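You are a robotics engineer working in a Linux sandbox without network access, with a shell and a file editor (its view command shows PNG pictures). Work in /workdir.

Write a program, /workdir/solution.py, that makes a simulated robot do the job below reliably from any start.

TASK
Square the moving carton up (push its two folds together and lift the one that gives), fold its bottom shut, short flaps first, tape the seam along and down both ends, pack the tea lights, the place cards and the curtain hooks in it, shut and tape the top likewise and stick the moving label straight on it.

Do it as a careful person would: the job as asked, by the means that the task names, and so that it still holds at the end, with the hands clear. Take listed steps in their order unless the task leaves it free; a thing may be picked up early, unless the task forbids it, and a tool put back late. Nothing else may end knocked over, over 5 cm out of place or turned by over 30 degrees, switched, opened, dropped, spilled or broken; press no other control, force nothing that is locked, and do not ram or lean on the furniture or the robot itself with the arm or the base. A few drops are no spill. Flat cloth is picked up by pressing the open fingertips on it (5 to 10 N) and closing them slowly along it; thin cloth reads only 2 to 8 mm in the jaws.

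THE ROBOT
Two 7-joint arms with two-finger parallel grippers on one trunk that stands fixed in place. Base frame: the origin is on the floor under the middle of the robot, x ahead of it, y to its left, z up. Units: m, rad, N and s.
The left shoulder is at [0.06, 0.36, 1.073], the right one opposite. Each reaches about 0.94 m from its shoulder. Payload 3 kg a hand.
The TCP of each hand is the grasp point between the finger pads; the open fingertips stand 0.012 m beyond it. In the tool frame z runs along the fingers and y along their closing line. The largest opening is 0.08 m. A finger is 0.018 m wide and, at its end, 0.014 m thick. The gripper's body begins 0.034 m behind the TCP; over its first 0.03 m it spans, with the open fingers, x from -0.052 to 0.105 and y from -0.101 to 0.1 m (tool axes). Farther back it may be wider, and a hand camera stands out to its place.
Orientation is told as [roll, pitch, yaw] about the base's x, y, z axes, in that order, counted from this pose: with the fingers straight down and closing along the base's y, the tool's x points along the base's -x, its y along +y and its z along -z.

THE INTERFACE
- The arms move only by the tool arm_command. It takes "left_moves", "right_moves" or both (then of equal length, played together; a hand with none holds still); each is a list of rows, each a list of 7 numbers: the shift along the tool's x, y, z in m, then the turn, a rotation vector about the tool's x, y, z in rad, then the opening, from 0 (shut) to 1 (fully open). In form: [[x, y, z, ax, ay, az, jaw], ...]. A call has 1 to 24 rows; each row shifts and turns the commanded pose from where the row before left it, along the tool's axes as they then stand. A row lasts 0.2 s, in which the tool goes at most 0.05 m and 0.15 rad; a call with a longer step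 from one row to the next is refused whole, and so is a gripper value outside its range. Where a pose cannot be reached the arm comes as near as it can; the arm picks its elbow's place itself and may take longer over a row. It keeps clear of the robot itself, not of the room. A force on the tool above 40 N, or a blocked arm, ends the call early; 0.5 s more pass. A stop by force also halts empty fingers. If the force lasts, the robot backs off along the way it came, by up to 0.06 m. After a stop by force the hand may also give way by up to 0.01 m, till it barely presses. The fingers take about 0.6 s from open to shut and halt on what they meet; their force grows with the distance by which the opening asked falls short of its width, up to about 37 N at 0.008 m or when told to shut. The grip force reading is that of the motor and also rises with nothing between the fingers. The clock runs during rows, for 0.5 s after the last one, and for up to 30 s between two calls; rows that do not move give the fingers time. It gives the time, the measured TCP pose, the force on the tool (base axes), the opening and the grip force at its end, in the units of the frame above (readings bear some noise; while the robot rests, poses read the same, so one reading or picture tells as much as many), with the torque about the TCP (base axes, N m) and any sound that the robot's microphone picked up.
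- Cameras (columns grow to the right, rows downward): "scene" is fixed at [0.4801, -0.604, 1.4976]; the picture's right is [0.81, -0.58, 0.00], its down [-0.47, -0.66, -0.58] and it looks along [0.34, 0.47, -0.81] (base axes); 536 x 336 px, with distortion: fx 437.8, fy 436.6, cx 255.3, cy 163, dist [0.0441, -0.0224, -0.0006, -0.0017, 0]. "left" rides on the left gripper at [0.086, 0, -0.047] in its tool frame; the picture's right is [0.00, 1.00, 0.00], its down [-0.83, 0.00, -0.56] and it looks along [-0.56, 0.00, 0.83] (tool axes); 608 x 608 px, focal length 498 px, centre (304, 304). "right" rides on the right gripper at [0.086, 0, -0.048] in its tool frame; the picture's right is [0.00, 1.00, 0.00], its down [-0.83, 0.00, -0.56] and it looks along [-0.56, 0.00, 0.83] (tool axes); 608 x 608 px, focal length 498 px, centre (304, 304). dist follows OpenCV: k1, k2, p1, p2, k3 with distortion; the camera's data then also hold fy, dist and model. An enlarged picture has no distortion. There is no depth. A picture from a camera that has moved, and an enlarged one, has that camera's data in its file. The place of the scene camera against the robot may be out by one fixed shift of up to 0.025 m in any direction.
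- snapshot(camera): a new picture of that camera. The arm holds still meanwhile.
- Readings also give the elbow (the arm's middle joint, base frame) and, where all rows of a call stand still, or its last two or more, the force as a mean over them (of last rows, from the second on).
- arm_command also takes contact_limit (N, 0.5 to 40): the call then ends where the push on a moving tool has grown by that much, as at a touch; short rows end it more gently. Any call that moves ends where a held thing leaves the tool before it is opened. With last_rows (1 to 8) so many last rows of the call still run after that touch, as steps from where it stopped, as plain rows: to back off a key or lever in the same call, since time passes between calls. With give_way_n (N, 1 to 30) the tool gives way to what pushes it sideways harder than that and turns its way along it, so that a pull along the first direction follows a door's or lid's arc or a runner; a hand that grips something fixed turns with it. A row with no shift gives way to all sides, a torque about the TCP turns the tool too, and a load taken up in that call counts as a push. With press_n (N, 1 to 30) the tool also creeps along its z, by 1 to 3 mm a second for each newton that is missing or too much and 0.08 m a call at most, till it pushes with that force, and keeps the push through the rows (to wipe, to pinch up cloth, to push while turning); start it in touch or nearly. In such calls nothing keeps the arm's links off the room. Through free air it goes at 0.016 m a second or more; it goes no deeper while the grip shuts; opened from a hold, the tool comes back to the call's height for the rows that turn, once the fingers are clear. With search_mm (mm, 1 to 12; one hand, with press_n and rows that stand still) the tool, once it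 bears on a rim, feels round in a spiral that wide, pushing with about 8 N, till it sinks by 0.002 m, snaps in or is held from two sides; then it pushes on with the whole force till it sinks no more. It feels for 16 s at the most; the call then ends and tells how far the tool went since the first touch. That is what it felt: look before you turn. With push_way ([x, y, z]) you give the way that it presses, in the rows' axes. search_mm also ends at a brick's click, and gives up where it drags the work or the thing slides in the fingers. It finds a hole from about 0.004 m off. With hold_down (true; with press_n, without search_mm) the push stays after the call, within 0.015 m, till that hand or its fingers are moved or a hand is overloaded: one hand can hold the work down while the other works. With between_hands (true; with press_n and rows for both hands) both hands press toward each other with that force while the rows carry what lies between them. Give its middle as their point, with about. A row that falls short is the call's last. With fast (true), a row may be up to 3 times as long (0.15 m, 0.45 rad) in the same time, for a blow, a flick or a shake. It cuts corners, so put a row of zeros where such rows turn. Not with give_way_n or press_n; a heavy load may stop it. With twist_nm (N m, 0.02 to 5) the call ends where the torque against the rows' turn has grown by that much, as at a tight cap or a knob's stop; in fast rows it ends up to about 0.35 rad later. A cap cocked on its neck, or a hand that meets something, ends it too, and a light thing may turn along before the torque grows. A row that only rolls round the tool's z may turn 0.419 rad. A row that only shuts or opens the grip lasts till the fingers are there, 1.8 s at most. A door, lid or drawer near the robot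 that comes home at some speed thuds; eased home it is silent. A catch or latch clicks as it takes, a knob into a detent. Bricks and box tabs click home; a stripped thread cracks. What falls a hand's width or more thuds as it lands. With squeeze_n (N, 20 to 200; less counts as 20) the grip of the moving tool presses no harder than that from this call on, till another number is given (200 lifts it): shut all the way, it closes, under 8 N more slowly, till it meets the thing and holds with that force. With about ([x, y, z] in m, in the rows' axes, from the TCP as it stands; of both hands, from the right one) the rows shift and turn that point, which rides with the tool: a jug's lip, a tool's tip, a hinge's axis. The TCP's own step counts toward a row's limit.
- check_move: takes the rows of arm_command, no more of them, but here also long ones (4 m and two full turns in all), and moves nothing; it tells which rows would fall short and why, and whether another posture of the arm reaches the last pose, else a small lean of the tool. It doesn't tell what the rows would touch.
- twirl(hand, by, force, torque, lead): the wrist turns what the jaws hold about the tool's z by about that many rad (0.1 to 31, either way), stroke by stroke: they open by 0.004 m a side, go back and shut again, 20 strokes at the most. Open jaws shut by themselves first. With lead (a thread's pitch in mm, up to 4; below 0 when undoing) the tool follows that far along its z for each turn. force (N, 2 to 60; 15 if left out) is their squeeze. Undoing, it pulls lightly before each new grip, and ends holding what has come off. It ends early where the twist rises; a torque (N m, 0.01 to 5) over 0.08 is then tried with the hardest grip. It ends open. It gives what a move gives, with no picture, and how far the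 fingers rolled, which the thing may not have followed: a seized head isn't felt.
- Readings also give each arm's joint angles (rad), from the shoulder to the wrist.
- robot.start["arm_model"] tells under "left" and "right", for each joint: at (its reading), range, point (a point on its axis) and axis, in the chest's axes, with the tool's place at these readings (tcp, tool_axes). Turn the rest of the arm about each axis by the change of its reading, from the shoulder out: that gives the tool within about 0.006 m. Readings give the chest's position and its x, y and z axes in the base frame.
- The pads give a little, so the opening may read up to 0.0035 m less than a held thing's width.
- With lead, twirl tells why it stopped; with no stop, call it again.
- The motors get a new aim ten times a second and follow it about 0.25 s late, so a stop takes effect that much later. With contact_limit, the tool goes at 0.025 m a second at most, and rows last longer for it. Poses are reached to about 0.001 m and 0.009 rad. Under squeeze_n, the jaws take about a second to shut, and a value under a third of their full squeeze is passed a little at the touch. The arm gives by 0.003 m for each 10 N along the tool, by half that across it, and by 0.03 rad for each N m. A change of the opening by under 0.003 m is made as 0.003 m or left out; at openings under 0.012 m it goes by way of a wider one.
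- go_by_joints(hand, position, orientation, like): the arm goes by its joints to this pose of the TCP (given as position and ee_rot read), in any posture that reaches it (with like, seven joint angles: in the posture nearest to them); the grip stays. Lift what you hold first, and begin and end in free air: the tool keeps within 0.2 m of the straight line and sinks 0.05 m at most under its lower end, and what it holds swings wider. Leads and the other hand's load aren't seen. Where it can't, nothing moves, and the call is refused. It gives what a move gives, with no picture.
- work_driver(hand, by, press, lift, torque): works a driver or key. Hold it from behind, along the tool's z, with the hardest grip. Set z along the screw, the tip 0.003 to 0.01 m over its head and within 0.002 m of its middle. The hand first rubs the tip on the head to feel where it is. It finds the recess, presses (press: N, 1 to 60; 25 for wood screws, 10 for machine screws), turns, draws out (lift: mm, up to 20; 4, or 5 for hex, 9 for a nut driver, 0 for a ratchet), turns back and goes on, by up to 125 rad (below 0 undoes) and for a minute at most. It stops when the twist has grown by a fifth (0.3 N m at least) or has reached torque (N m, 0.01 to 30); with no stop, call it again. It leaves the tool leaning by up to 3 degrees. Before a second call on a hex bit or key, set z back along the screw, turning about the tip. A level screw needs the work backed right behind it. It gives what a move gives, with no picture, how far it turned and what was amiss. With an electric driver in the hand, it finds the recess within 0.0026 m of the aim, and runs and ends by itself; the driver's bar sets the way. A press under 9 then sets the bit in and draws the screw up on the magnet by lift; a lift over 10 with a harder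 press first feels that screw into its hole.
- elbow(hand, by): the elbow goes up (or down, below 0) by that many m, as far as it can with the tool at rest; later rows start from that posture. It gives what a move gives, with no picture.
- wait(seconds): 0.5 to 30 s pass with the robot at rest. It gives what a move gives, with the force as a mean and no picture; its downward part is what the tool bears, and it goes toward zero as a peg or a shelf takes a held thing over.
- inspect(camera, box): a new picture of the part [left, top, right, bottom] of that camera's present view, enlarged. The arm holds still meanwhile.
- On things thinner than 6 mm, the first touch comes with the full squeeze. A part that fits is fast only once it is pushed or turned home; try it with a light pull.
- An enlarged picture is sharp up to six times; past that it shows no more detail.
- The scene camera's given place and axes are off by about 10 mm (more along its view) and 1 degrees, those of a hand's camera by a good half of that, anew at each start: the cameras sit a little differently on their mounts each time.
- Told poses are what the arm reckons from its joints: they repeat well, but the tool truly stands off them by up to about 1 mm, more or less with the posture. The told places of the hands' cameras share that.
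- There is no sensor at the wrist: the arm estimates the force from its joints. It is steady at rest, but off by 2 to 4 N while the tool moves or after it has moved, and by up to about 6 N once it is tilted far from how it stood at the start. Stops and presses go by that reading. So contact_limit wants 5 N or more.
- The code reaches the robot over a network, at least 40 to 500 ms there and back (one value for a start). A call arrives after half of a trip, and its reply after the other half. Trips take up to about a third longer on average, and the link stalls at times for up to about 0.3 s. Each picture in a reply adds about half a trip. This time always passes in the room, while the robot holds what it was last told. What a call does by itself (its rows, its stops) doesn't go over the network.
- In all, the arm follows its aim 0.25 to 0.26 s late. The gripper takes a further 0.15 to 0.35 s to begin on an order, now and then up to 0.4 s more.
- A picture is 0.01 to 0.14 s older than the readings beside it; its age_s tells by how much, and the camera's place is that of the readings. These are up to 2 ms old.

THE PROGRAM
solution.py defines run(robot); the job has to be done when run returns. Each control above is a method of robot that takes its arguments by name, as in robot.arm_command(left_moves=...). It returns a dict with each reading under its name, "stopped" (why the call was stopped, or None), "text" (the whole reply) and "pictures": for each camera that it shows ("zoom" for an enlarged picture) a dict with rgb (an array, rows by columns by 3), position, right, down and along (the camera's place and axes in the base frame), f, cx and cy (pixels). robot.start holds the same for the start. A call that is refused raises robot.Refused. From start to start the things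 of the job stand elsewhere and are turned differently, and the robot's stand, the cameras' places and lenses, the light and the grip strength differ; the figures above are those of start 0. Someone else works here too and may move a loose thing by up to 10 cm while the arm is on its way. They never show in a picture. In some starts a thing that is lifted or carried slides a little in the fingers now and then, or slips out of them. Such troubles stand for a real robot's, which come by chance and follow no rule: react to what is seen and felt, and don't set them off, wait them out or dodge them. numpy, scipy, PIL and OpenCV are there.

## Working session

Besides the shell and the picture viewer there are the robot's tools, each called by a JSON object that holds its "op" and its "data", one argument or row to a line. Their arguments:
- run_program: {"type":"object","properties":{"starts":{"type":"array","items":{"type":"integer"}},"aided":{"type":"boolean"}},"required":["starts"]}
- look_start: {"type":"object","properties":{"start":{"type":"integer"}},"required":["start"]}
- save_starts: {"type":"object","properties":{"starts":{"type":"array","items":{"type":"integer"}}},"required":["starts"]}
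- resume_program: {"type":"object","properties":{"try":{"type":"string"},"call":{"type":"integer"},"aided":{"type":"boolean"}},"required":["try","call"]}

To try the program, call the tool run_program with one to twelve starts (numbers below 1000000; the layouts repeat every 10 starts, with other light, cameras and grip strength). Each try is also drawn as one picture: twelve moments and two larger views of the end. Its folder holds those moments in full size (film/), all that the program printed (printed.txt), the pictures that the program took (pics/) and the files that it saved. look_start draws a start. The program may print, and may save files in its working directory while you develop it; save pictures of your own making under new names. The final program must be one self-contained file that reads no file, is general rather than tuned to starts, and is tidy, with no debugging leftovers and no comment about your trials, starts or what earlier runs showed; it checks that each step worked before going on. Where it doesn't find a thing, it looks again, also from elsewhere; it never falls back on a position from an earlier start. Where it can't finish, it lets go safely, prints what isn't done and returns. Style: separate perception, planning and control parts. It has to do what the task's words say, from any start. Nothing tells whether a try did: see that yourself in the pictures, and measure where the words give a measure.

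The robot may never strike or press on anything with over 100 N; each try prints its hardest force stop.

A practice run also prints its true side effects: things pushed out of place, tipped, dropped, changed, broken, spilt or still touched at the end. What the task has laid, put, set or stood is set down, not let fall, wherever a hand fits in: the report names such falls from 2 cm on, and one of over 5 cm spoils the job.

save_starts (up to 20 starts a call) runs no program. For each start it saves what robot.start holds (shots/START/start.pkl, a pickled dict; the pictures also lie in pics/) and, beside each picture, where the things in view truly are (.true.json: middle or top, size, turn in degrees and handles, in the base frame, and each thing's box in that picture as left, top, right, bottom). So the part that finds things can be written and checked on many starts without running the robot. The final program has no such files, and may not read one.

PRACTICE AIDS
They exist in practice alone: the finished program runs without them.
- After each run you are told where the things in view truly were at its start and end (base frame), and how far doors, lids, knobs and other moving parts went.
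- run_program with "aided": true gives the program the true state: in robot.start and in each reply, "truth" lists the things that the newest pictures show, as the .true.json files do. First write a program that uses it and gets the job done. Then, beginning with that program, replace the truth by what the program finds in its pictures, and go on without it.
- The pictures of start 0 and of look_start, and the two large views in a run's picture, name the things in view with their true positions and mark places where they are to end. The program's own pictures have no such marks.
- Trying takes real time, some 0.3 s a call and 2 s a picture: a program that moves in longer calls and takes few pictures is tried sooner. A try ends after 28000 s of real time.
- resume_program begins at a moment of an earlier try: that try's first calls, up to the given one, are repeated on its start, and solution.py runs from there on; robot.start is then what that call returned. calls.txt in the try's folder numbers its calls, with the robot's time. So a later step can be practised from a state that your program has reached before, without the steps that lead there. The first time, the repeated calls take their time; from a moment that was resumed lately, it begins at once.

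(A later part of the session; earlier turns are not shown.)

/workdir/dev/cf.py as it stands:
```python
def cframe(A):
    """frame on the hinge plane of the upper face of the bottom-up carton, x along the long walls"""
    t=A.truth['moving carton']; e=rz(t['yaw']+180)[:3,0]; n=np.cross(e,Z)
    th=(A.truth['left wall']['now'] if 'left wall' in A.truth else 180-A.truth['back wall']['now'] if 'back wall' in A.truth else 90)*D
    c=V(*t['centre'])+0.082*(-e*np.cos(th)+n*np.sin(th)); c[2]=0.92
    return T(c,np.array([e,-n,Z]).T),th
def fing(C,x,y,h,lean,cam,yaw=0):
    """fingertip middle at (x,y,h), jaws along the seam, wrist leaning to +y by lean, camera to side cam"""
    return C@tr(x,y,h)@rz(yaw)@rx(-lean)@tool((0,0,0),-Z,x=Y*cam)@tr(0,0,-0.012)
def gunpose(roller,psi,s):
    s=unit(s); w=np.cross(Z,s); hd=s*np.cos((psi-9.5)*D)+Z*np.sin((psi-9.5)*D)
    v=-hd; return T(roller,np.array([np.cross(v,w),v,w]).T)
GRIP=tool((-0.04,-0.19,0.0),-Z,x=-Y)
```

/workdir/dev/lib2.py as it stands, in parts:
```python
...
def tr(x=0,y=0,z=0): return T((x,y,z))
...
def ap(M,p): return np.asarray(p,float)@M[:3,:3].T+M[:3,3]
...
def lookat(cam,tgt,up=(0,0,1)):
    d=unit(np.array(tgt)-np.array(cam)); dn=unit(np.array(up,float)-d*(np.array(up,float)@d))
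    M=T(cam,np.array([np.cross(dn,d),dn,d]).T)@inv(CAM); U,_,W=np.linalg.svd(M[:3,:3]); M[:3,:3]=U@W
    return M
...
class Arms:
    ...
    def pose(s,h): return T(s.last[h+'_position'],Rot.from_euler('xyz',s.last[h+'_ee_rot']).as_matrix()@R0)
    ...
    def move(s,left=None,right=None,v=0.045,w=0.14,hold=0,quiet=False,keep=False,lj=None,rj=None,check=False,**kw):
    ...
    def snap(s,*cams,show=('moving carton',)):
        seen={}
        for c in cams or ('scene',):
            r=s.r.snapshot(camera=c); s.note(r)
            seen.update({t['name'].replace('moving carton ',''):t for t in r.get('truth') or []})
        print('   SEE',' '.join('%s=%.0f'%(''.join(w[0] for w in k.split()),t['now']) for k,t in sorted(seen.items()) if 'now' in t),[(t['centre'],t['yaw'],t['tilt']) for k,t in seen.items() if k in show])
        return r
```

{"op": "resume_program", "data": {
  "try": "runs/033_start10",
  "call": 136,
  "aided": true
}}

```text
start 10: the program ran to its end; ended at 233 s after 22 calls; force stops 0; side effects: tape gun is still touched; picture: runs/034_start10/film.png
truly, at the start (base frame, m): moving carton middle [0.738, -0.127, 0.742], turned -94.0 degrees; tea lights middle [0.657, 0.07, 0.77], turned -7.0 degrees; moving carton inside top [0.693, -0.124, 0.823], turned -94.0 degrees; place cards middle [0.636, 0.19, 0.764], turned -93.0 degrees; curtain hooks middle [0.721, 0.186, 0.766], turned -84.0 degrees; moving label middle [0.851, 0.138, 0.824], turned -89.0 degrees; moving carton back bottom flap middle [0.637, -0.281, 0.751], turned to 0.0 degrees (shut 90.0, open 0.0); moving carton back wall middle [0.728, -0.286, 0.751], turned to 178.0 degrees (shut 90.0, open 0.0); moving carton front bottom flap middle [0.647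, -0.121, 0.742], turned to 0.0 degrees (shut 90.0, open 0.0); black felt board middle [0.771, 0.147, 0.744], turned -89.0 degrees; moving carton back top flap middle [0.819, -0.292, 0.751], turned to 0.0 degrees (shut 90.0, open 0.0); moving carton left bottom flap middle [0.652, -0.091, 0.748], turned to 0.0 degrees (shut 90.0, open 0.0); moving carton left wall middle [0.74, -0.097, 0.748], turned to 2.0 degrees (shut 90.0, open 0.0); red tape gun middle [0.749, -0.506, 0.769], turned -11.0 degrees; moving carton front top flap middle [0.829, -0.132, 0.742], turned to 0.0 degrees (shut 90.0, open 0.0); moving carton left top flap middle [0.827, -0.102, 0.748], turned to 0.0 degrees (shut 90.0, open 0.0)
truly, at the end (base frame, m): moving carton middle [0.66, -0.161, 0.871], turned 172.0 degrees; tea lights middle [0.643, 0.1, 0.77], turned 42.0 degrees; moving carton inside top [0.648, -0.242, 0.916], turned 172.0 degrees; place cards middle [0.635, 0.191, 0.764], turned -93.0 degrees; curtain hooks middle [0.721, 0.186, 0.766], turned -84.0 degrees; moving label middle [0.851, 0.138, 0.824], turned -89.0 degrees; red tape gun middle [0.761, -0.264, 1.079], turned 0.0 degrees; moving carton front bottom flap middle [0.654, -0.201, 0.922], turned to 89.9 degrees (shut 90.0, open 0.0); moving carton left bottom flap middle [0.718, -0.252, 0.918], turned to 89.7 degrees (shut 90.0, open 0.0); moving carton left wall middle [0.758, -0.258, 0.871], turned to 89.9 degrees (shut 90.0, open 0.0); moving carton back bottom flap middle [0.642, -0.283, 0.922], turned to 89.9 degrees (shut 90.0, open 0.0); moving carton right bottom flap middle [0.577, -0.232, 0.918], turned to 89.7 degrees (shut 90.0, open 0.0); moving carton front top flap middle [0.66, -0.161, 0.78], turned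 to -0.2 degrees (shut 90.0, open 0.0); moving carton back wall middle [0.636, -0.323, 0.871], turned to 90.1 degrees (shut 90.0, open 0.0); moving carton left top flap middle [0.758, -0.258, 0.784], turned to -0.0 degrees (shut 90.0, open 0.0); moving carton right wall middle [0.537, -0.226, 0.871], turned to 89.9 degrees (shut 90.0, open 0.0)
truly, parts that move: moving carton back bottom flap turns from 90 (shut) to 0 (open) degrees: 0 at the start, 0 to 90.3 on the way, 89.9 at the end; moving carton back wall turns from 90 (shut) to 0 (open) degrees: 178 at the start, 90 to 178 on the way, 90.1 at the end; moving carton front bottom flap turns from 90 (shut) to 0 (open) degrees: 0 at the start, 0 to 90.3 on the way, 89.9 at the end; moving carton back top flap turns from 90 (shut) to 0 (open) degrees: 0 at the start, -0.5 to 1.2 on the way, -0.5 at the end; moving carton left bottom flap turns from 90 (shut) to 0 (open) degrees: 0 at the start, 0 to 90 on the way, 89.7 at the end; moving carton left wall turns from 90 (shut) to 0 (open) degrees: 2 at the start, 2 to 90 on the way, 89.9 at the end; moving carton front top flap turns from 90 (shut) to 0 (open) degrees: 0 at the start, -1.4 to 0 on the way, -0.2 at the end; moving carton left top flap turns from 90 (shut) to 0 (open) degrees: 0 at the start, 0 to 0 on the way, -0 at the end
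-0.38, 0.39] g 0.0219
   NOTE ['heard: rip']
211 r [ 0.795 -0.27   1.072] e [0 0 0] 1.2° F [7.5, 0.1, -3.9] T [0.04, -0.9, 0.43] g 0.0221
212 r [ 0.791 -0.27   1.072] e [0 0 0] 0.1° F [9.4, -0.6, -3.7] T [0.12, -1.02, 0.58] g 0.0227
   SEE bbf=90 btf=1 bw=90 fbf=90 ftf=-1 lbf=90 rbf=90 rtf=-0 rw=90 [([0.663, -0.169, 0.872], 172.0, 90), ([0.812, -0.271, 1.029], -5.0, 90)]
   NOTE ['heard: rip']
215 r [ 0.79  -0.27   1.086] e [ 0  0 -1] 0.2° F [7.1, 0.1, -4.1] T [0.11, -0.96, 0.39] g 0.0227
   SEE bbf=90 btf=1 bw=90 fbf=90 ftf=-1 lbf=90 rbf=90 rtf=-0 rw=90 [([0.663, -0.169, 0.872], 172.0, 90), ([0.812, -0.271, 1.043], -6.0, 90)]
   NOTE ['heard: rip']
217 r [ 0.791 -0.27   1.106] e [0 0 0] 0.3° F [5.5, 0.0, -5.5] T [0.42, -0.9, 0.25] g 0.0227
   SEE bbf=90 btf=1 bw=90 fbf=90 ftf=-1 lbf=90 rbf=90 rtf=-0 rw=90 [([0.663, -0.169, 0.872], 172.0, 90), ([0.812, -0.271, 1.063], -6.0, 90)]
220 r [ 0.791 -0.27   1.12 ] e [0 0 0] 1.2° F [4.8, -0.6, -2.7] T [0.33, -0.38, 0.45] g 0.0222
   SEE bbf=90 btf=1 bw=90 fbf=90 ftf=-1 lbf=90 rbf=90 rtf=-0 rw=90 [([0.664, -0.169, 0.871], 172.0, 90), ([0.81, -0.27, 1.075], -3.0, 90)]
   NOTE ['heard: rip']
222 r [ 0.782 -0.269  1.124] e [-1  0  0] 1.4° F [3.7, -1.9, -2.6] T [0.18, -0.16, 0.51] g 0.0219
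   SEE bbf=90 btf=1 bw=90 fbf=90 ftf=-1 lbf=90 rbf=90 rtf=-0 rw=90 [([0.664, -0.169, 0.871], 172.0, 90), ([0.801, -0.269, 1.078], 0.0, 90)]
224 r [ 0.763 -0.266  1.124] e [0 0 1] 1.4° F [3.1, 0.4, -3.9] T [0.38, -0.05, 0.46] g 0.0219
   SEE bbf=90 btf=1 bw=90 fbf=90 ftf=-1 lbf=90 rbf=90 rtf=-0 rw=90 [([0.664, -0.169, 0.871], 172.0, 90), ([0.781, -0.266, 1.079], -1.0, 90)]
227 r [ 0.743 -0.263  1.124] e [-1  0  1] 1.4° F [3.7, 0.2, -3.4] T [0.22, -0.08, 0.59] g 0.0219
   SEE bbf=90 btf=1 bw=90 fbf=90 ftf=-1 lbf=90 rbf=90 rtf=-0 rw=90 [([0.664, -0.169, 0.871], 172.0, 90), ([0.761, -0.263, 1.079], 0.0, 90)]
230 l [ 0.517 -0.139  1.049] e [ 0 -1 -9] 0.3° F [-0.7, -1.5, 0.2] T [0.25, -0.14, 0.03] g 0.0328
   SEE bbf=90 btf=-0 bw=90 fbf=90 ftf=-0 ltf=-0 rbf=90 rtf=-0 rw=90 [([0.66, -0.161, 0.871], 172.0, 90)]
233 l [ 0.745 -0.142  1.027] e [-33   3   3] 12.0° F [0.5, 1.6, -0.8] T [-0.16, 0.08, -0.07] g 0.0328 q [ 0.5  1.1  0.3  0.5  0.2  1.2 -1.1]
   SEE bbf=90 bw=90 fbf=90 ftf=-0 lbf=90 ltf=-0 lw=90 rbf=90 rw=90 [([0.66, -0.161, 0.871], 172.0, 90)]
[{'name': 'red tape gun', 'centre': [0.761, -0.264, 1.079], 'size': [0.307, 0.125, 0.058], 'yaw': 0.0, 'tilt': 90, 'foot_top_z': [0.924, 1.234], 'handles': [[0.742, -0.261, 1.172]]}]
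```

```bash
cd /workdir && head -8 runs/034_start10/printed.txt | cut -c1-200; python3 dev/show.py 600 2 last -4 -2 -1 f11; sed -n 136,160p runs/034_start10/calls.txt | tr '\n' ';'
```

```text
   SEE bbf=86 btf=1 bw=90 fbf=86 ftf=-1 lbf=89 rbf=89 rtf=-0 rw=90 [([0.664, -0.169, 0.871], 172.0, 90)]
207 l [ 0.567 -0.237  0.939] e [0 0 5] 0.2° F [-2.1, 0.8, 14.8] T [0.11, -0.17, -0.15] g 0.0322
209 r [ 0.799 -0.272  1.072] e [ 1 -1  0] 0.3° F [4.3, 1.3, -3.1] T [0.06, -0.38, 0.39] g 0.0219
   NOTE ['heard: rip']
211 r [ 0.795 -0.27   1.072] e [0 0 0] 1.2° F [7.5, 0.1, -3.9] T [0.04, -0.9, 0.43] g 0.0221
212 r [ 0.791 -0.27   1.072] e [0 0 0] 0.1° F [9.4, -0.6, -3.7] T [0.12, -1.02, 0.58] g 0.0227
   SEE bbf=90 btf=1 bw=90 fbf=90 ftf=-1 lbf=90 rbf=90 rtf=-0 rw=90 [([0.663, -0.169, 0.872], 172.0, 90), ([0.812, -0.271, 1.029], -5.0, 90)]
   NOTE ['heard: rip']
/workdir/runs/034_start10 (1200, 1200)
136 205.3 s arm_command;137 205.4 s snapshot;138 207.4 s arm_command;139 209.1 s arm_command;140 210.6 s arm_command;141 212.2 s arm_command;142 212.3 s snapshot;143 214.6 s arm_command;144 214.7 s snapshot;145 217.3 s arm_command;146 217.4 s snapshot;147 219.7 s arm_command;148 219.8 s snapshot;149 221.6 s arm_command;150 221.7 s snapshot;151 224.4 s arm_command;152 224.5 s snapshot;153 227.1 s arm_command;154 227.2 s snapshot;155 229.7 s arm_command;156 229.7 s snapshot;157 232.8 s arm_command;158 232.8 s snapshot;
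```

View /workdir/v/a.png

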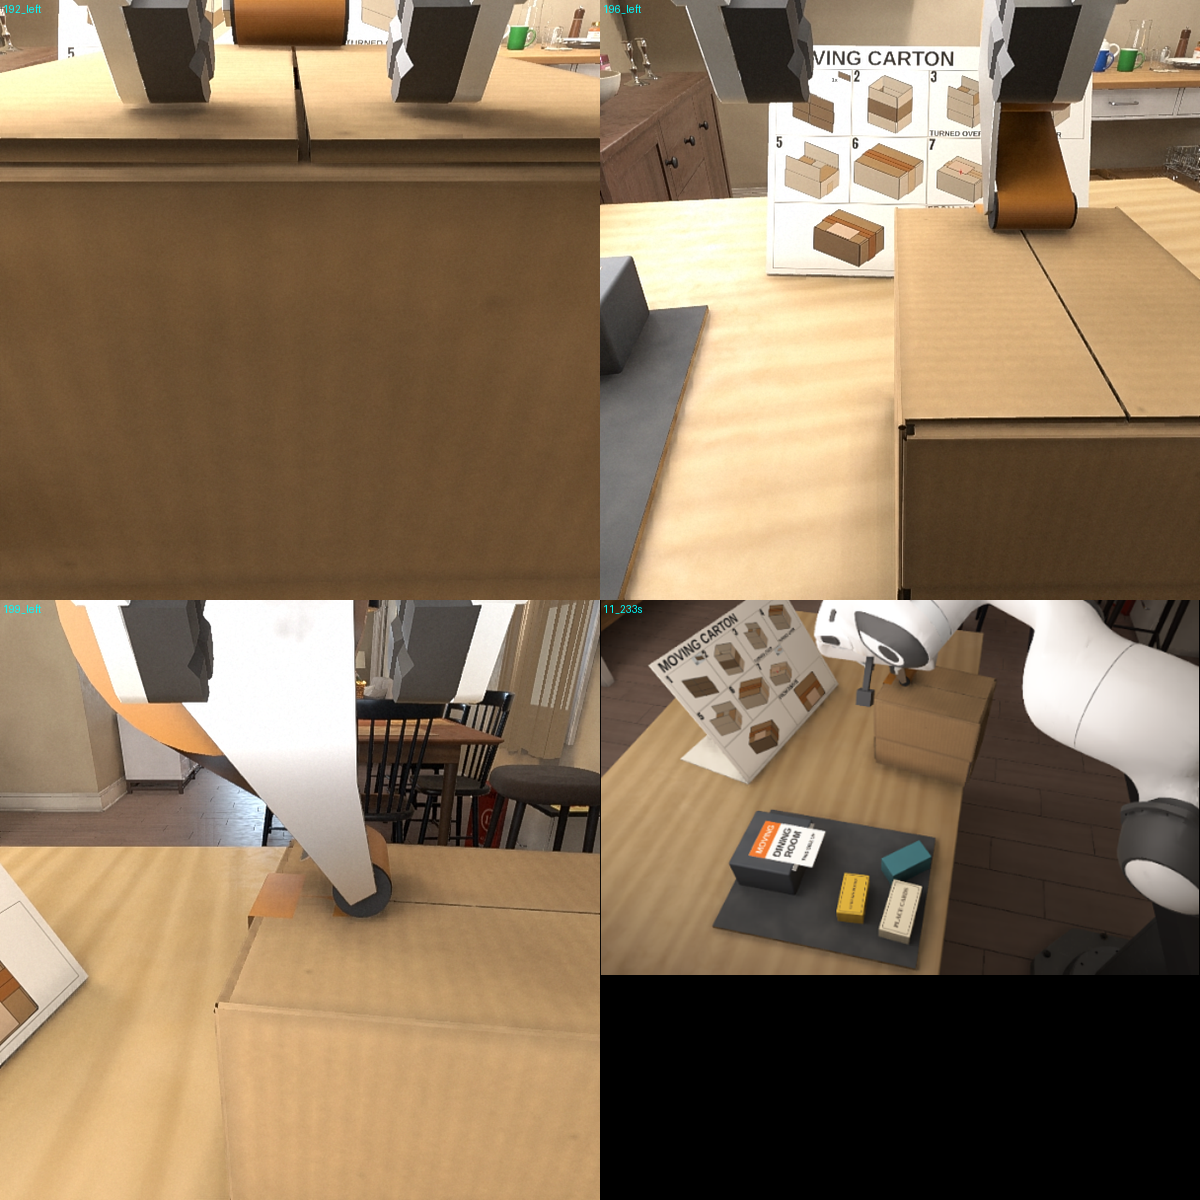

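```bash
cd /workdir && cat > dev/e3.py <<'EOF'
def run(robot):
    A=Arms(robot); A.snap('left')
    C,th=cframe(A); s=-C[:3,0]
    gp=lambda x,h,psi: gunpose(ap(C,(x,0,h)),psi,s)@GRIP
    S=('red tape gun','moving carton')
    A.move(right=gp(0.06,0.008,97),v=0.003,hold=3)
    A.move(left=[tr(0,0,0.03)@A.pose('left'),tr(-0.02,0.15,0.08)@A.pose('left'),lookat((0.66,-0.03,1.06),(0.68,-0.25,0.92))],v=0.03,lj=1); A.snap('left')
    for x,psi in ((0.04,97),(0.02,90),(-0.02,70),(-0.07,45)):
        A.move(right=gp(x,0.008,psi),v=0.005,hold=3,keep=True); A.snap('left')
    A.move(right=gp(-0.07,0.03,45),v=0.005,hold=3); A.snap('left')
    A.move(right=gp(-0.09,0.08,45),v=0.005,hold=3); A.snap('left')
    print([t for k,t in A.truth.items() if 'tape' in k])
EOF
cat dev/lib2.py dev/cf.py dev/e3.py > solution.py
```

```text
(no output)
```

{"op": "resume_program", "data": {
  "try": "runs/034_start10",
  "call": 154,
  "aided": true
}}

```text
start 10: the program ran to its end; ended at 258 s after 18 calls; force stops 0; side effects: tape gun is still touched; picture: runs/035_start10/film.png
truly, at the start (base frame, m): moving carton middle [0.738, -0.127, 0.742], turned -94.0 degrees; tea lights middle [0.657, 0.07, 0.77], turned -7.0 degrees; moving carton inside top [0.693, -0.124, 0.823], turned -94.0 degrees; place cards middle [0.636, 0.19, 0.764], turned -93.0 degrees; curtain hooks middle [0.721, 0.186, 0.766], turned -84.0 degrees; moving label middle [0.851, 0.138, 0.824], turned -89.0 degrees; moving carton back bottom flap middle [0.637, -0.281, 0.751], turned to 0.0 degrees (shut 90.0, open 0.0); moving carton back wall middle [0.728, -0.286, 0.751], turned to 178.0 degrees (shut 90.0, open 0.0); moving carton front bottom flap middle [0.647, -0.121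, 0.742], turned to 0.0 degrees (shut 90.0, open 0.0); black felt board middle [0.771, 0.147, 0.744], turned -89.0 degrees; moving carton back top flap middle [0.819, -0.292, 0.751], turned to 0.0 degrees (shut 90.0, open 0.0); moving carton left bottom flap middle [0.652, -0.091, 0.748], turned to 0.0 degrees (shut 90.0, open 0.0); moving carton left wall middle [0.74, -0.097, 0.748], turned to 2.0 degrees (shut 90.0, open 0.0); red tape gun middle [0.749, -0.506, 0.769], turned -11.0 degrees; moving carton front top flap middle [0.829, -0.132, 0.742], turned to 0.0 degrees (shut 90.0, open 0.0); moving carton left top flap middle [0.827, -0.102, 0.748], turned to 0.0 degrees (shut 90.0, open 0.0)
truly, at the end (base frame, m): moving carton middle [0.664, -0.169, 0.871], turned 172.0 degrees; tea lights middle [0.643, 0.1, 0.77], turned 42.0 degrees; moving carton inside top [0.652, -0.25, 0.916], turned 172.0 degrees; place cards middle [0.635, 0.191, 0.764], turned -93.0 degrees; curtain hooks middle [0.721, 0.186, 0.766], turned -84.0 degrees; moving label middle [0.851, 0.138, 0.824], turned -89.0 degrees; red tape gun middle [0.481, -0.224, 1.131], turned -8.0 degrees; moving carton front bottom flap middle [0.658, -0.21, 0.922], turned to 90.3 degrees (shut 90.0, open 0.0); moving carton right bottom flap middle [0.581, -0.24, 0.918], turned to 90.0 degrees (shut 90.0, open 0.0); moving carton left bottom flap middle [0.722, -0.26, 0.918], turned to 90.0 degrees (shut 90.0, open 0.0); moving carton back bottom flap middle [0.646, -0.291, 0.922], turned to 90.3 degrees (shut 90.0, open 0.0); moving carton right wall middle [0.541, -0.235, 0.871], turned to 89.8 degrees (shut 90.0, open 0.0); moving carton left wall middle [0.763, -0.266, 0.871], turned to 89.8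 degrees (shut 90.0, open 0.0); moving carton front top flap middle [0.664, -0.168, 0.78], turned to -1.2 degrees (shut 90.0, open 0.0); moving carton back wall middle [0.64, -0.331, 0.871], turned to 90.2 degrees (shut 90.0, open 0.0); moving carton right top flap middle [0.541, -0.234, 0.784], turned to -0.0 degrees (shut 90.0, open 0.0)
truly, parts that move: moving carton back bottom flap turns from 90 (shut) to 0 (open) degrees: 0 at the start, 0 to 90.3 on the way, 90.3 at the end; moving carton back wall turns from 90 (shut) to 0 (open) degrees: 178 at the start, 90.1 to 178 on the way, 90.2 at the end; moving carton front bottom flap turns from 90 (shut) to 0 (open) degrees: 0 at the start, 0 to 90.3 on the way, 90.3 at the end; moving carton back top flap turns from 90 (shut) to 0 (open) degrees: 0 at the start, 0 to 0 on the way, 0 at the end; moving carton left bottom flap turns from 90 (shut) to 0 (open) degrees: 0 at the start, 0 to 90 on the way, 90 at the end; moving carton left wall turns from 90 (shut) to 0 (open) degrees: 2 at the start, 2 to 89.9 on the way, 89.8 at the end; moving carton front top flap turns from 90 (shut) to 0 (open) degrees: 0 at the start, -1.3 to 0 on the way, -1.2 at the end; moving carton left top flap turns from 90 (shut) to 0 (open) degrees: 0 at the start, 0 to 0 on the way, -0 at the end
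   SEE bbf=90 fbf=90 ftf=-1 lbf=90 ltf=-0 lw=90 rbf=90 rtf=-0 rw=90 [([0.664, -0.169, 0.871], 172.0, 90)]
   NOTE ['heard: rip']
229 r [ 0.742 -0.263  1.124] e [-1  0  4] 0.4° F [3.3, 0.2, 6.2] T [0.06, 0.34, 0.64] g 0.0219
233 l [ 0.668 -0.126  1.043] e [ 0  1 -8] 0.4° F [-1.3, 0.5, -0.4] T [-0.04, -0.2, -0.01] g 0.08
   SEE bbf=90 bw=90 fbf=90 ftf=-1 lbf=90 lw=90 rbf=90 rtf=-0 rw=90 [([0.664, -0.169, 0.871], 172.0, 90)]
   NOTE ['heard: rip']
235 r [ 0.724 -0.261  1.124] e [0 0 4] 0.3° F [5.6, 0.6, 7.8] T [0.36, -0.03, 0.64] g 0.0219
   SEE bbf=90 bw=90 fbf=90 ftf=-1 lbf=90 lw=90 rbf=90 rtf=-0 rw=90 [([0.664, -0.169, 0.871], 172.0, 90)]
   NOTE ['heard: rip']
238 r [ 0.68  -0.254  1.125] e [0 0 3] 0.4° F [4.1, 1.5, 6.0] T [0.1, -0.12, 0.48] g 0.0219
   SEE bbf=90 bw=90 fbf=90 ftf=-1 lbf=90 lw=90 rbf=90 rtf=-0 rw=90 [([0.664, -0.169, 0.871], 172.0, 90)]
245 r [ 0.574 -0.24   1.114] e [ 0 -1  1] 0.3° F [5.4, 0.6, 1.4] T [0.18, -0.25, 0.77] g 0.0219
   SEE bbf=90 bw=90 fbf=90 ftf=-1 lbf=90 lw=90 rbf=90 rtf=-0 rw=90 [([0.664, -0.169, 0.871], 172.0, 90)]
252 r [ 0.453 -0.223  1.071] e [ 0 -1  0] 0.1° F [2.0, 2.2, -1.9] T [0.22, 0.14, 0.48] g 0.0219
   SEE bbf=90 fbf=90 ftf=-1 lbf=90 ltf=-0 lw=90 rbf=90 rtf=-0 rw=90 [([0.664, -0.169, 0.871], 172.0, 90)]
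254 r [ 0.453 -0.222  1.093] e [0 0 0] 0.3° F [2.8, 0.5, -4.8] T [0.41, 0.02, 0.52] g 0.0219
   SEE bbf=90 fbf=90 ftf=-1 lbf=90 ltf=-0 lw=90 rbf=90 rtf=-0 rw=90 [([0.664, -0.169, 0.871], 172.0, 90)]
258 r [ 0.433 -0.219  1.143] e [0 0 0] 0.4° F [4.0, -0.2, -5.9] T [0.44, 0.08, 0.69] g 0.0219
   SEE bbf=90 bw=90 fbf=90 ftf=-1 lbf=90 lw=90 rbf=90 rtf=-0 rw=90 [([0.664, -0.169, 0.871], 172.0, 90)]
[{'name': 'red tape gun', 'centre': [0.481, -0.224, 1.131], 'size': [0.307, 0.125, 0.058], 'yaw': -8.0, 'tilt': 90, 'foot_top_z': [0.992, 1.27], 'handles': [[0.395, -0.213, 1.171]]}]
```

```bash
cd /workdir && python3 dev/show.py 500 3 last -6 -5 -4 -3 -2 -1; sed -n 154,175p runs/035_start10/calls.txt | tr '\n' ';'
```

```text
/workdir/runs/035_start10 (1500, 1000)
154 227.2 s snapshot;155 227.3 s snapshot;156 229.0 s arm_command;157 233.2 s arm_command;158 233.3 s snapshot;159 235.3 s arm_command;160 235.4 s snapshot;161 238.4 s arm_command;162 238.5 s snapshot;163 244.0 s arm_command;164 244.8 s arm_command;165 244.8 s snapshot;166 250.3 s arm_command;167 251.9 s arm_command;168 252.0 s snapshot;169 254.2 s arm_command;170 254.3 s snapshot;171 257.7 s arm_command;172 257.8 s snapshot;
```

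View /workdir/v/a.png

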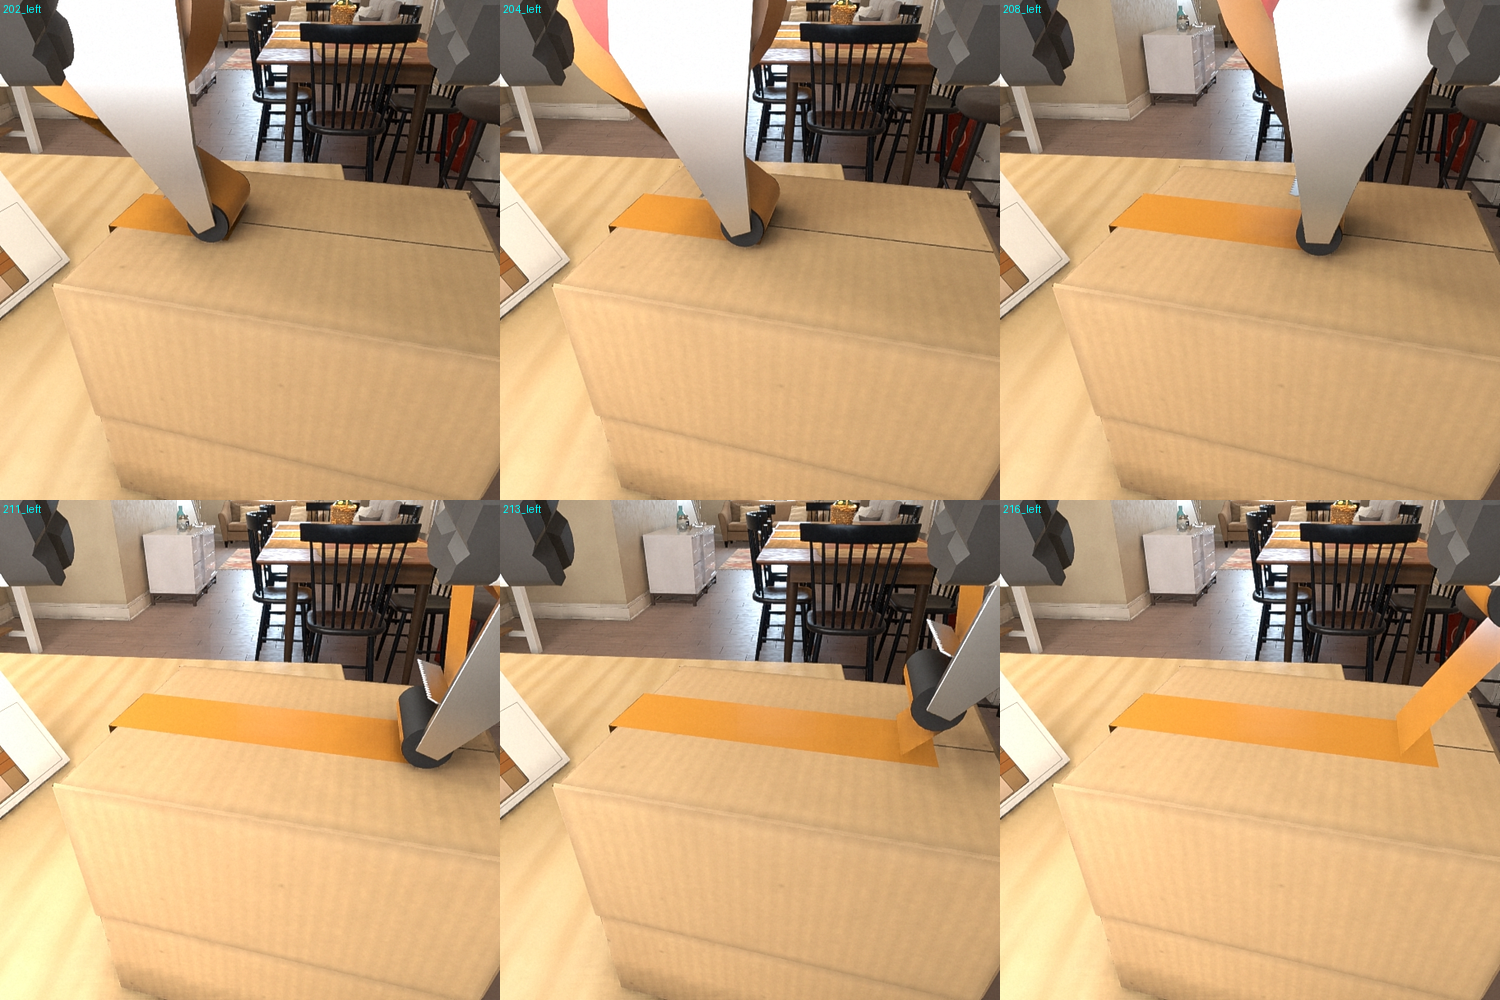

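```bash
cd /workdir && cat > dev/e3.py <<'EOF'
def run(robot):
    A=Arms(robot); A.snap('left')
    C,th=cframe(A); s=-C[:3,0]
    gp=lambda x,h,psi: gunpose(ap(C,(x,0,h)),psi,s)@tr(0,0.0045,0)@GRIP
    A.move(right=gp(-0.09,0.008,35),v=0.005,hold=3)
    H=lambda h: fing(C,0.03,0.01,h+0.004,35,1)
    A.move(left=[H(0.1),H(0.02)],lj=0,quiet=True); A.move(left=H(-0.001),v=0.005,hold=3)
    for x,h in ((-0.11,0.008),(-0.119,0.0),(-0.12,-0.02),(-0.12,-0.05),(-0.12,-0.07)):
        A.move(right=gp(x,h,35),v=0.005,hold=2,keep=True)
    A.snap('scene')
    for psi in (45,52,58,64,70):
        A.move(right=gp(-0.122,-0.07,psi),v=0.005,hold=2,keep=True)
    A.snap('scene')
    A.move(right=gp(-0.17,-0.07,60),v=0.01,hold=2,keep=True); A.snap('scene')
    A.move(left=[H(0.1),lookat((0.47,-0.02,0.98),(0.53,-0.23,0.87))],lj=1,quiet=True); A.snap('left')
EOF
cat dev/lib2.py dev/cf.py dev/e3.py > solution.py
```

```text
(no output)
```

{"op": "resume_program", "data": {
  "try": "runs/035_start10",
  "call": 168,
  "aided": true
}}

```text
start 10: the program ran to its end; ended at 286 s after 20 calls; force stops 1, the hardest at 42 N; side effects: tape gun is still touched; picture: runs/036_start10/film.png
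truly, at the start (base frame, m): moving carton middle [0.738, -0.127, 0.742], turned -94.0 degrees; tea lights middle [0.657, 0.07, 0.77], turned -7.0 degrees; moving carton inside top [0.693, -0.124, 0.823], turned -94.0 degrees; place cards middle [0.636, 0.19, 0.764], turned -93.0 degrees; curtain hooks middle [0.721, 0.186, 0.766], turned -84.0 degrees; moving label middle [0.851, 0.138, 0.824], turned -89.0 degrees; moving carton back bottom flap middle [0.637, -0.281, 0.751], turned to 0.0 degrees (shut 90.0, open 0.0); moving carton back wall middle [0.728, -0.286, 0.751], turned to 178.0 degrees (shut 90.0, open 0.0); moving carton front bottom flap middle [0.647, -0.121, 0.742], turned to 0.0 degrees (shut 90.0, open 0.0); black felt board middle [0.771, 0.147, 0.744], turned -89.0 degrees; moving carton back top flap middle [0.819, -0.292, 0.751], turned to 0.0 degrees (shut 90.0, open 0.0); moving carton left bottom flap middle [0.652, -0.091, 0.748], turned to 0.0 degrees (shut 90.0, open 0.0); moving carton left wall middle [0.74, -0.097, 0.748], turned to 2.0 degrees (shut 90.0, open 0.0); red tape gun middle [0.749, -0.506, 0.769], turned -11.0 degrees; moving carton front top flap middle [0.829, -0.132, 0.742], turned to 0.0 degrees (shut 90.0, open 0.0); moving carton left top flap middle [0.827, -0.102, 0.748], turned to 0.0 degrees (shut 90.0, open 0.0)
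truly, at the end (base frame, m): moving carton middle [0.663, -0.167, 0.871], turned 172.0 degrees; tea lights middle [0.643, 0.1, 0.77], turned 42.0 degrees; moving carton inside top [0.652, -0.248, 0.916], turned 172.0 degrees; place cards middle [0.635, 0.191, 0.764], turned -93.0 degrees; curtain hooks middle [0.721, 0.186, 0.766], turned -84.0 degrees; moving label middle [0.851, 0.138, 0.824], turned -89.0 degrees; red tape gun middle [0.448, -0.215, 1.023], turned -4.0 degrees; moving carton front bottom flap middle [0.658, -0.207, 0.922], turned to 90.3 degrees (shut 90.0, open 0.0); moving carton left bottom flap middle [0.723, -0.257, 0.918], turned to 90.0 degrees (shut 90.0, open 0.0); moving carton back bottom flap middle [0.647, -0.289, 0.922], turned to 90.3 degrees (shut 90.0, open 0.0); moving carton right bottom flap middle [0.582, -0.239, 0.918], turned to 90.0 degrees (shut 90.0, open 0.0); moving carton left wall middle [0.763, -0.263, 0.871], turned to 89.8 degrees (shut 90.0, open 0.0); moving carton back wall middle [0.641, -0.329, 0.871], turned to 90.2 degrees (shut 90.0, open 0.0); moving carton right wall middle [0.541, -0.233, 0.871], turned to 89.8 degrees (shut 90.0, open 0.0); moving carton front top flap middle [0.663, -0.166, 0.78], turned to -1.0 degrees (shut 90.0, open 0.0); moving carton left top flap middle [0.763, -0.263, 0.784], turned to -0.0 degrees (shut 90.0, open 0.0)
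truly, parts that move: moving carton back bottom flap turns from 90 (shut) to 0 (open) degrees: 0 at the start, 0 to 90.3 on the way, 90.3 at the end; moving carton back wall turns from 90 (shut) to 0 (open) degrees: 178 at the start, 90.2 to 178 on the way, 90.2 at the end; moving carton front bottom flap turns from 90 (shut) to 0 (open) degrees: 0 at the start, 0 to 90.3 on the way, 90.3 at the end; moving carton back top flap turns from 90 (shut) to 0 (open) degrees: 0 at the start, 0 to 0 on the way, 0 at the end; moving carton left bottom flap turns from 90 (shut) to 0 (open) degrees: 0 at the start, 0 to 90 on the way, 90 at the end; moving carton left wall turns from 90 (shut) to 0 (open) degrees: 2 at the start, 2 to 89.9 on the way, 89.8 at the end; moving carton front top flap turns from 90 (shut) to 0 (open) degrees: 0 at the start, -2 to 1.8 on the way, -1 at the end; moving carton left top flap turns from 90 (shut) to 0 (open) degrees: 0 at the start, 0 to 0 on the way, -0 at the end
eard: rip']
255 r [ 0.414 -0.217  1.044] e [0 0 0] 0.5° F [2.8, 1.9, -0.3] T [0.23, -0.48, 0.59] g 0.0219
257 l [ 0.683 -0.23   1.035] e [-1  7 81] 0.8° F [-0.5, -1.3, -0.4] T [0.14, 0.02, -0.21] g 0.0
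262 l [ 0.684 -0.238  0.938] e [-1  0  6] 0.2° F [-3.2, 1.1, 12.2] T [0.17, 0.14, -0.22] g 0.0
   NOTE ['heard: rip']
264 r [ 0.394 -0.214  1.044] e [-1  0  0] 0.6° F [4.2, 0.6, 0.2] T [0.09, -0.49, 0.58] g 0.0219
266 r [ 0.385 -0.212  1.037] e [-1  0  1] 0.9° F [2.5, 1.8, 4.6] T [-0.04, -1.03, 0.53] g 0.0226
268 r [ 0.384 -0.213  1.018] e [-1  0  2] 1.4° F [2.2, 0.7, 6.5] T [-0.18, -1.26, 0.57] g 0.0246
   NOTE ['heard: rip']
270 r [ 0.383 -0.212  0.987] e [-2  0  1] 2.0° F [-1.3, -1.0, 8.1] T [-0.31, -1.51, 0.32] g 0.0285 q [-0.7 -0.1  0.5  2.9  1.5  1.6 -0.8]
272 r [ 0.384 -0.212  0.967] e [-1  0  1] 2.6° F [1.0, 1.8, 7.9] T [-0.19, -1.79, 0.51] g 0.0312 q [-0.7 -0.   0.5  2.8  1.5  1.6 -0.9]
   SEE bbf=90 fbf=90 ftf=-2 lbf=90 lw=90 rbf=90 rtf=-0 rw=90 [([0.664, -0.17, 0.871], 172.0, 90)]
   NOTE ['heard: rip']
274 r [ 0.404 -0.214  0.992] e [-1  1  2] 2.9° F [1.9, -0.4, 6.1] T [0.01, -1.96, 0.35] g 0.0323 q [-0.7 -0.1  0.5  2.8  1.5  1.6 -0.6]
   NOTE ['heard: rip']
276 r [ 0.422 -0.217  1.008] e [-1  1  3] 3.2° F [-0.9, 1.7, 9.0] T [-0.05, -2.12, 0.16] g 0.0334 q [-0.7 -0.1  0.5  2.8  1.5  1.6 -0.4]
278 r [ 0.434 -0.218  1.018] e [-5  2  2] 3.0° F [-14.7, 1.3, 9.3] T [0.24, -1.91, 0.51] g 0.0355 q [-0.7 -0.1  0.5  2.7  1.5  1.6 -0.3]
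   NOTE ['stopped in row 6 (right hand): the force on the tool passed its limit at 42 N (the readings are from after the stop); the commande']
280 r [ 0.446 -0.221  1.028] e [-11   2   4] 4.9° F [1.4, -1.2, 1.5] T [0.11, -1.01, 0.3] g 0.0362 q [-0.7 -0.1  0.5  2.7  1.5  1.6 -0.2]
   NOTE ['heard: rip']
282 r [ 0.476 -0.225  1.036] e [0 0 5] 4.8° F [-4.4, -2.8, 22.1] T [-0.71, -3.56, -0.21] g 0.0379 q [-0.7 -0.   0.5  2.6  1.6  1.6 -0. ]
   SEE bbf=90 fbf=90 ftf=-2 lbf=90 ltf=-0 lw=90 rbf=90 rtf=-0 rw=90 [([0.663, -0.168, 0.871], 172.0, 90)]
   NOTE ['heard: rip, rip']
285 r [ 0.397 -0.213  1.02 ] e [-1  1  1] 0.3° F [5.1, 0.1, 5.1] T [0.02, -1.12, 0.71] g 0.0384
   SEE bbf=90 fbf=90 ftf=-1 lbf=90 ltf=-0 lw=90 rbf=90 rtf=-0 rw=90 [([0.663, -0.167, 0.871], 172.0, 90)]
286 l [ 0.684 -0.233  1.014] e [ 187 -119   33] 24.6° F [-0.8, -0.8, 1.1] T [0.27, 0.03, -0.08] g 0.08 q [ 0.5  1.2  0.5  0.5  0.1  1.2 -1.1]
   SEE bbf=90 bw=90 fbf=90 ftf=-1 lbf=90 ltf=-0 lw=90 rbf=90 rw=90 [([0.663, -0.167, 0.871], 172.0, 90)]
```

```bash
cd /workdir && sed -i 's/GRIP=tool((-0.04,-0.19,0.0),-Z,x=-Y)/GRIP=tool((-0.033,-0.186,0.0),-Z,x=-Y)/' dev/cf.py && cat > dev/e3.py <<'EOF'
def run(robot):
    A=Arms(robot); A.snap('left')
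    C,th=cframe(A); s=-C[:3,0]
    gp=lambda x,h,psi: gunpose(ap(C,(x,0,h)),psi,s)@GRIP
    A.move(right=gp(-0.09,0.012,35),v=0.005,hold=3)
    H=lambda h: fing(C,0.03,0.01,h+0.004,50,1)
    A.move(left=[H(0.06),H(0.02)],lj=0,quiet=True); A.move(left=H(-0.0),v=0.005,hold=3)
    r=0.0095
    A.move(right=[gp(-0.112-r*np.sin(a*D),0.0035+r*np.cos(a*D),35) for a in (0,30,60)],v=0.005,hold=2,keep=True)
    for x,h in ((-0.1225,0.0),(-0.1225,-0.02),(-0.1225,-0.05),(-0.1225,-0.07)):
        A.move(right=gp(x,h,35),v=0.005,hold=2,keep=True)
    A.snap('scene')
    for psi in (45,52,58,64,70):
        A.move(right=gp(-0.124,-0.07,psi),v=0.005,hold=2,keep=True)
    A.snap('scene')
    A.move(right=gp(-0.17,-0.07,60),v=0.01,hold=2,keep=True); A.snap('scene')
    A.move(left=[H(0.05),lookat((0.50,0.0,0.98),(0.53,-0.23,0.87))],lj=1,quiet=True); A.snap('left')
EOF
cat dev/lib2.py dev/cf.py dev/e3.py > solution.py
```

```text
(no output)
```

{"op": "resume_program", "data": {
  "try": "runs/035_start10",
  "call": 168,
  "aided": true
}}

```text
start 10: the program ran to its end; ended at 284 s after 20 calls; force stops 0; side effects: tape gun is still touched; picture: runs/037_start10/film.png
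truly, at the start (base frame, m): moving carton middle [0.738, -0.127, 0.742], turned -94.0 degrees; tea lights middle [0.657, 0.07, 0.77], turned -7.0 degrees; moving carton inside top [0.693, -0.124, 0.823], turned -94.0 degrees; place cards middle [0.636, 0.19, 0.764], turned -93.0 degrees; curtain hooks middle [0.721, 0.186, 0.766], turned -84.0 degrees; moving label middle [0.851, 0.138, 0.824], turned -89.0 degrees; moving carton back bottom flap middle [0.637, -0.281, 0.751], turned to 0.0 degrees (shut 90.0, open 0.0); moving carton back wall middle [0.728, -0.286, 0.751], turned to 178.0 degrees (shut 90.0, open 0.0); moving carton front bottom flap middle [0.647, -0.121, 0.742], turned to 0.0 degrees (shut 90.0, open 0.0); black felt board middle [0.771, 0.147, 0.744], turned -89.0 degrees; moving carton back top flap middle [0.819, -0.292, 0.751], turned to 0.0 degrees (shut 90.0, open 0.0); moving carton left bottom flap middle [0.652, -0.091, 0.748], turned to 0.0 degrees (shut 90.0, open 0.0); moving carton left wall middle [0.74, -0.097, 0.748], turned to 2.0 degrees (shut 90.0, open 0.0); red tape gun middle [0.749, -0.506, 0.769], turned -11.0 degrees; moving carton front top flap middle [0.829, -0.132, 0.742], turned to 0.0 degrees (shut 90.0, open 0.0); moving carton left top flap middle [0.827, -0.102, 0.748], turned to 0.0 degrees (shut 90.0, open 0.0)
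truly, at the end (base frame, m): moving carton middle [0.683, -0.172, 0.871], turned 172.0 degrees; tea lights middle [0.643, 0.1, 0.77], turned 42.0 degrees; moving carton inside top [0.672, -0.253, 0.916], turned 172.0 degrees; place cards middle [0.635, 0.191, 0.764], turned -93.0 degrees; curtain hooks middle [0.721, 0.186, 0.766], turned -84.0 degrees; moving label middle [0.851, 0.138, 0.824], turned -89.0 degrees; red tape gun middle [0.435, -0.218, 0.989], turned -9.0 degrees; moving carton right bottom flap middle [0.602, -0.243, 0.918], turned to 90.0 degrees (shut 90.0, open 0.0); moving carton right wall middle [0.561, -0.238, 0.871], turned to 89.8 degrees (shut 90.0, open 0.0); moving carton front bottom flap middle [0.678, -0.212, 0.922], turned to 90.3 degrees (shut 90.0, open 0.0); moving carton right top flap middle [0.562, -0.238, 0.784], turned to -0.0 degrees (shut 90.0, open 0.0); moving carton back bottom flap middle [0.667, -0.294, 0.922], turned to 90.1 degrees (shut 90.0, open 0.0); moving carton front top flap middle [0.684, -0.171, 0.78], turned to -1.3 degrees (shut 90.0, open 0.0); moving carton left bottom flap middle [0.743, -0.262, 0.918], turned to 90.0 degrees (shut 90.0, open 0.0); moving carton back wall middle [0.661, -0.334, 0.871], turned to 90.2 degrees (shut 90.0, open 0.0); moving carton left wall middle [0.783, -0.268, 0.871], turned to 89.8 degrees (shut 90.0, open 0.0)
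truly, parts that move: moving carton back bottom flap turns from 90 (shut) to 0 (open) degrees: 0 at the start, 0 to 90.3 on the way, 90.1 at the end; moving carton back wall turns from 90 (shut) to 0 (open) degrees: 178 at the start, 90.2 to 178 on the way, 90.2 at the end; moving carton front bottom flap turns from 90 (shut) to 0 (open) degrees: 0 at the start, 0 to 90.3 on the way, 90.3 at the end; moving carton back top flap turns from 90 (shut) to 0 (open) degrees: 0 at the start, 0 to 0 on the way, 0 at the end; moving carton left bottom flap turns from 90 (shut) to 0 (open) degrees: 0 at the start, 0 to 90 on the way, 90 at the end; moving carton left wall turns from 90 (shut) to 0 (open) degrees: 2 at the start, 2 to 89.8 on the way, 89.8 at the end; moving carton front top flap turns from 90 (shut) to 0 (open) degrees: 0 at the start, -1.3 to 0 on the way, -1.3 at the end; moving carton left top flap turns from 90 (shut) to 0 (open) degrees: 0 at the start, 0 to 0 on the way, 0 at the end
   SEE bbf=90 fbf=90 ftf=-1 lbf=90 lw=90 rbf=90 rtf=-0 rw=90 [([0.664, -0.169, 0.871], 172.0, 90)]
   NOTE ['heard: rip']
256 r [ 0.411 -0.216  1.043] e [0 0 1] 0.9° F [2.7, -1.0, 1.5] T [0.1, -0.63, 0.46] g 0.0219
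259 l [ 0.686 -0.235  0.938] e [1 1 6] 0.5° F [1.8, -0.5, 12.3] T [0.41, 0.08, -0.28] g 0.0
   NOTE ['heard: rip']
262 r [ 0.38  -0.211  1.038] e [-1  1  0] 0.3° F [1.7, 0.9, 1.7] T [0.12, -0.31, 0.62] g 0.0219
263 r [ 0.376 -0.211  1.032] e [-2  1  2] 1.4° F [-6.0, 2.5, 10.9] T [-0.24, -0.91, 0.37] g 0.0222
265 r [ 0.377 -0.21   1.013] e [-2  1  3] 1.8° F [-5.5, 1.9, 9.6] T [-0.1, -1.19, 0.48] g 0.0242
267 r [ 0.378 -0.212  0.98 ] e [-1  0  0] 0.2° F [2.5, 0.9, -2.3] T [0.11, 0.14, 0.41] g 0.0234
269 r [ 0.378 -0.211  0.96 ] e [-1  1  0] 0.2° F [1.2, 2.4, -1.7] T [0.01, 0.23, 0.35] g 0.0234
   SEE bbf=90 fbf=90 ftf=-1 lbf=90 lw=90 rbf=90 rtf=-0 rw=90 [([0.681, -0.172, 0.871], 172.0, 90)]
272 r [ 0.398 -0.214  0.985] e [0 0 0] 0.4° F [3.2, 2.6, -5.1] T [0.3, 0.14, 0.48] g 0.023
274 r [ 0.416 -0.216  1.   ] e [0 0 0] 0.4° F [1.0, 1.0, -4.4] T [0.28, 0.07, 0.26] g 0.0227
276 r [ 0.431 -0.218  1.011] e [ 0  1 -1] 0.3° F [1.8, 1.1, -5.3] T [0.37, 0.12, 0.37] g 0.0222
277 r [ 0.449 -0.221  1.02 ] e [0 1 0] 0.3° F [2.1, 1.9, -4.9] T [0.28, -0.05, 0.4] g 0.0221
279 r [ 0.465 -0.223  1.029] e [-2  1  0] 0.6° F [-6.1, 0.9, -1.2] T [0.45, 0.4, 0.31] g 0.0221
   SEE bbf=90 fbf=90 ftf=-1 lbf=90 lw=90 rbf=90 rtf=-0 rw=90 [([0.683, -0.172, 0.871], 172.0, 90)]
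   NOTE ['heard: snap']
282 r [ 0.392 -0.213  1.014] e [0 1 0] 0.3° F [2.2, 0.1, -3.3] T [0.19, 0.07, 0.45] g 0.0221
   SEE bbf=90 fbf=90 ftf=-1 lbf=90 lw=90 rbf=90 rtf=-0 rw=90 [([0.683, -0.172, 0.871], 172.0, 90)]
284 l [ 0.512 -0.097  0.977] e [-1  0 -6] 0.4° F [-0.3, -1.4, 0.4] T [0.26, -0.03, -0.09] g 0.08
   SEE bbf=90 bw=90 fbf=90 ftf=-1 rbf=90 rtf=-0 rw=90 [([0.683, -0.172, 0.871], 172.0, 90)]
```

```bash
cd /workdir && python3 dev/show.py 700 2 last -4 -3 -2 -1; sed -n 168,190p runs/037_start10/calls.txt | tr '\n' ';'
```

```text
/workdir/runs/037_start10 (1400, 1138)
168 252.0 s snapshot;169 252.1 s snapshot;170 255.5 s arm_command;171 257.3 s arm_command;172 259.3 s arm_command;173 261.7 s arm_command;174 263.1 s arm_command;175 265.1 s arm_command;176 267.4 s arm_command;177 269.2 s arm_command;178 269.3 s snapshot;179 271.8 s arm_command;180 273.7 s arm_command;181 275.5 s arm_command;182 277.3 s arm_command;183 279.1 s arm_command;184 279.2 s snapshot;185 281.8 s arm_command;186 281.9 s snapshot;187 284.0 s arm_command;188 284.1 s snapshot;
```

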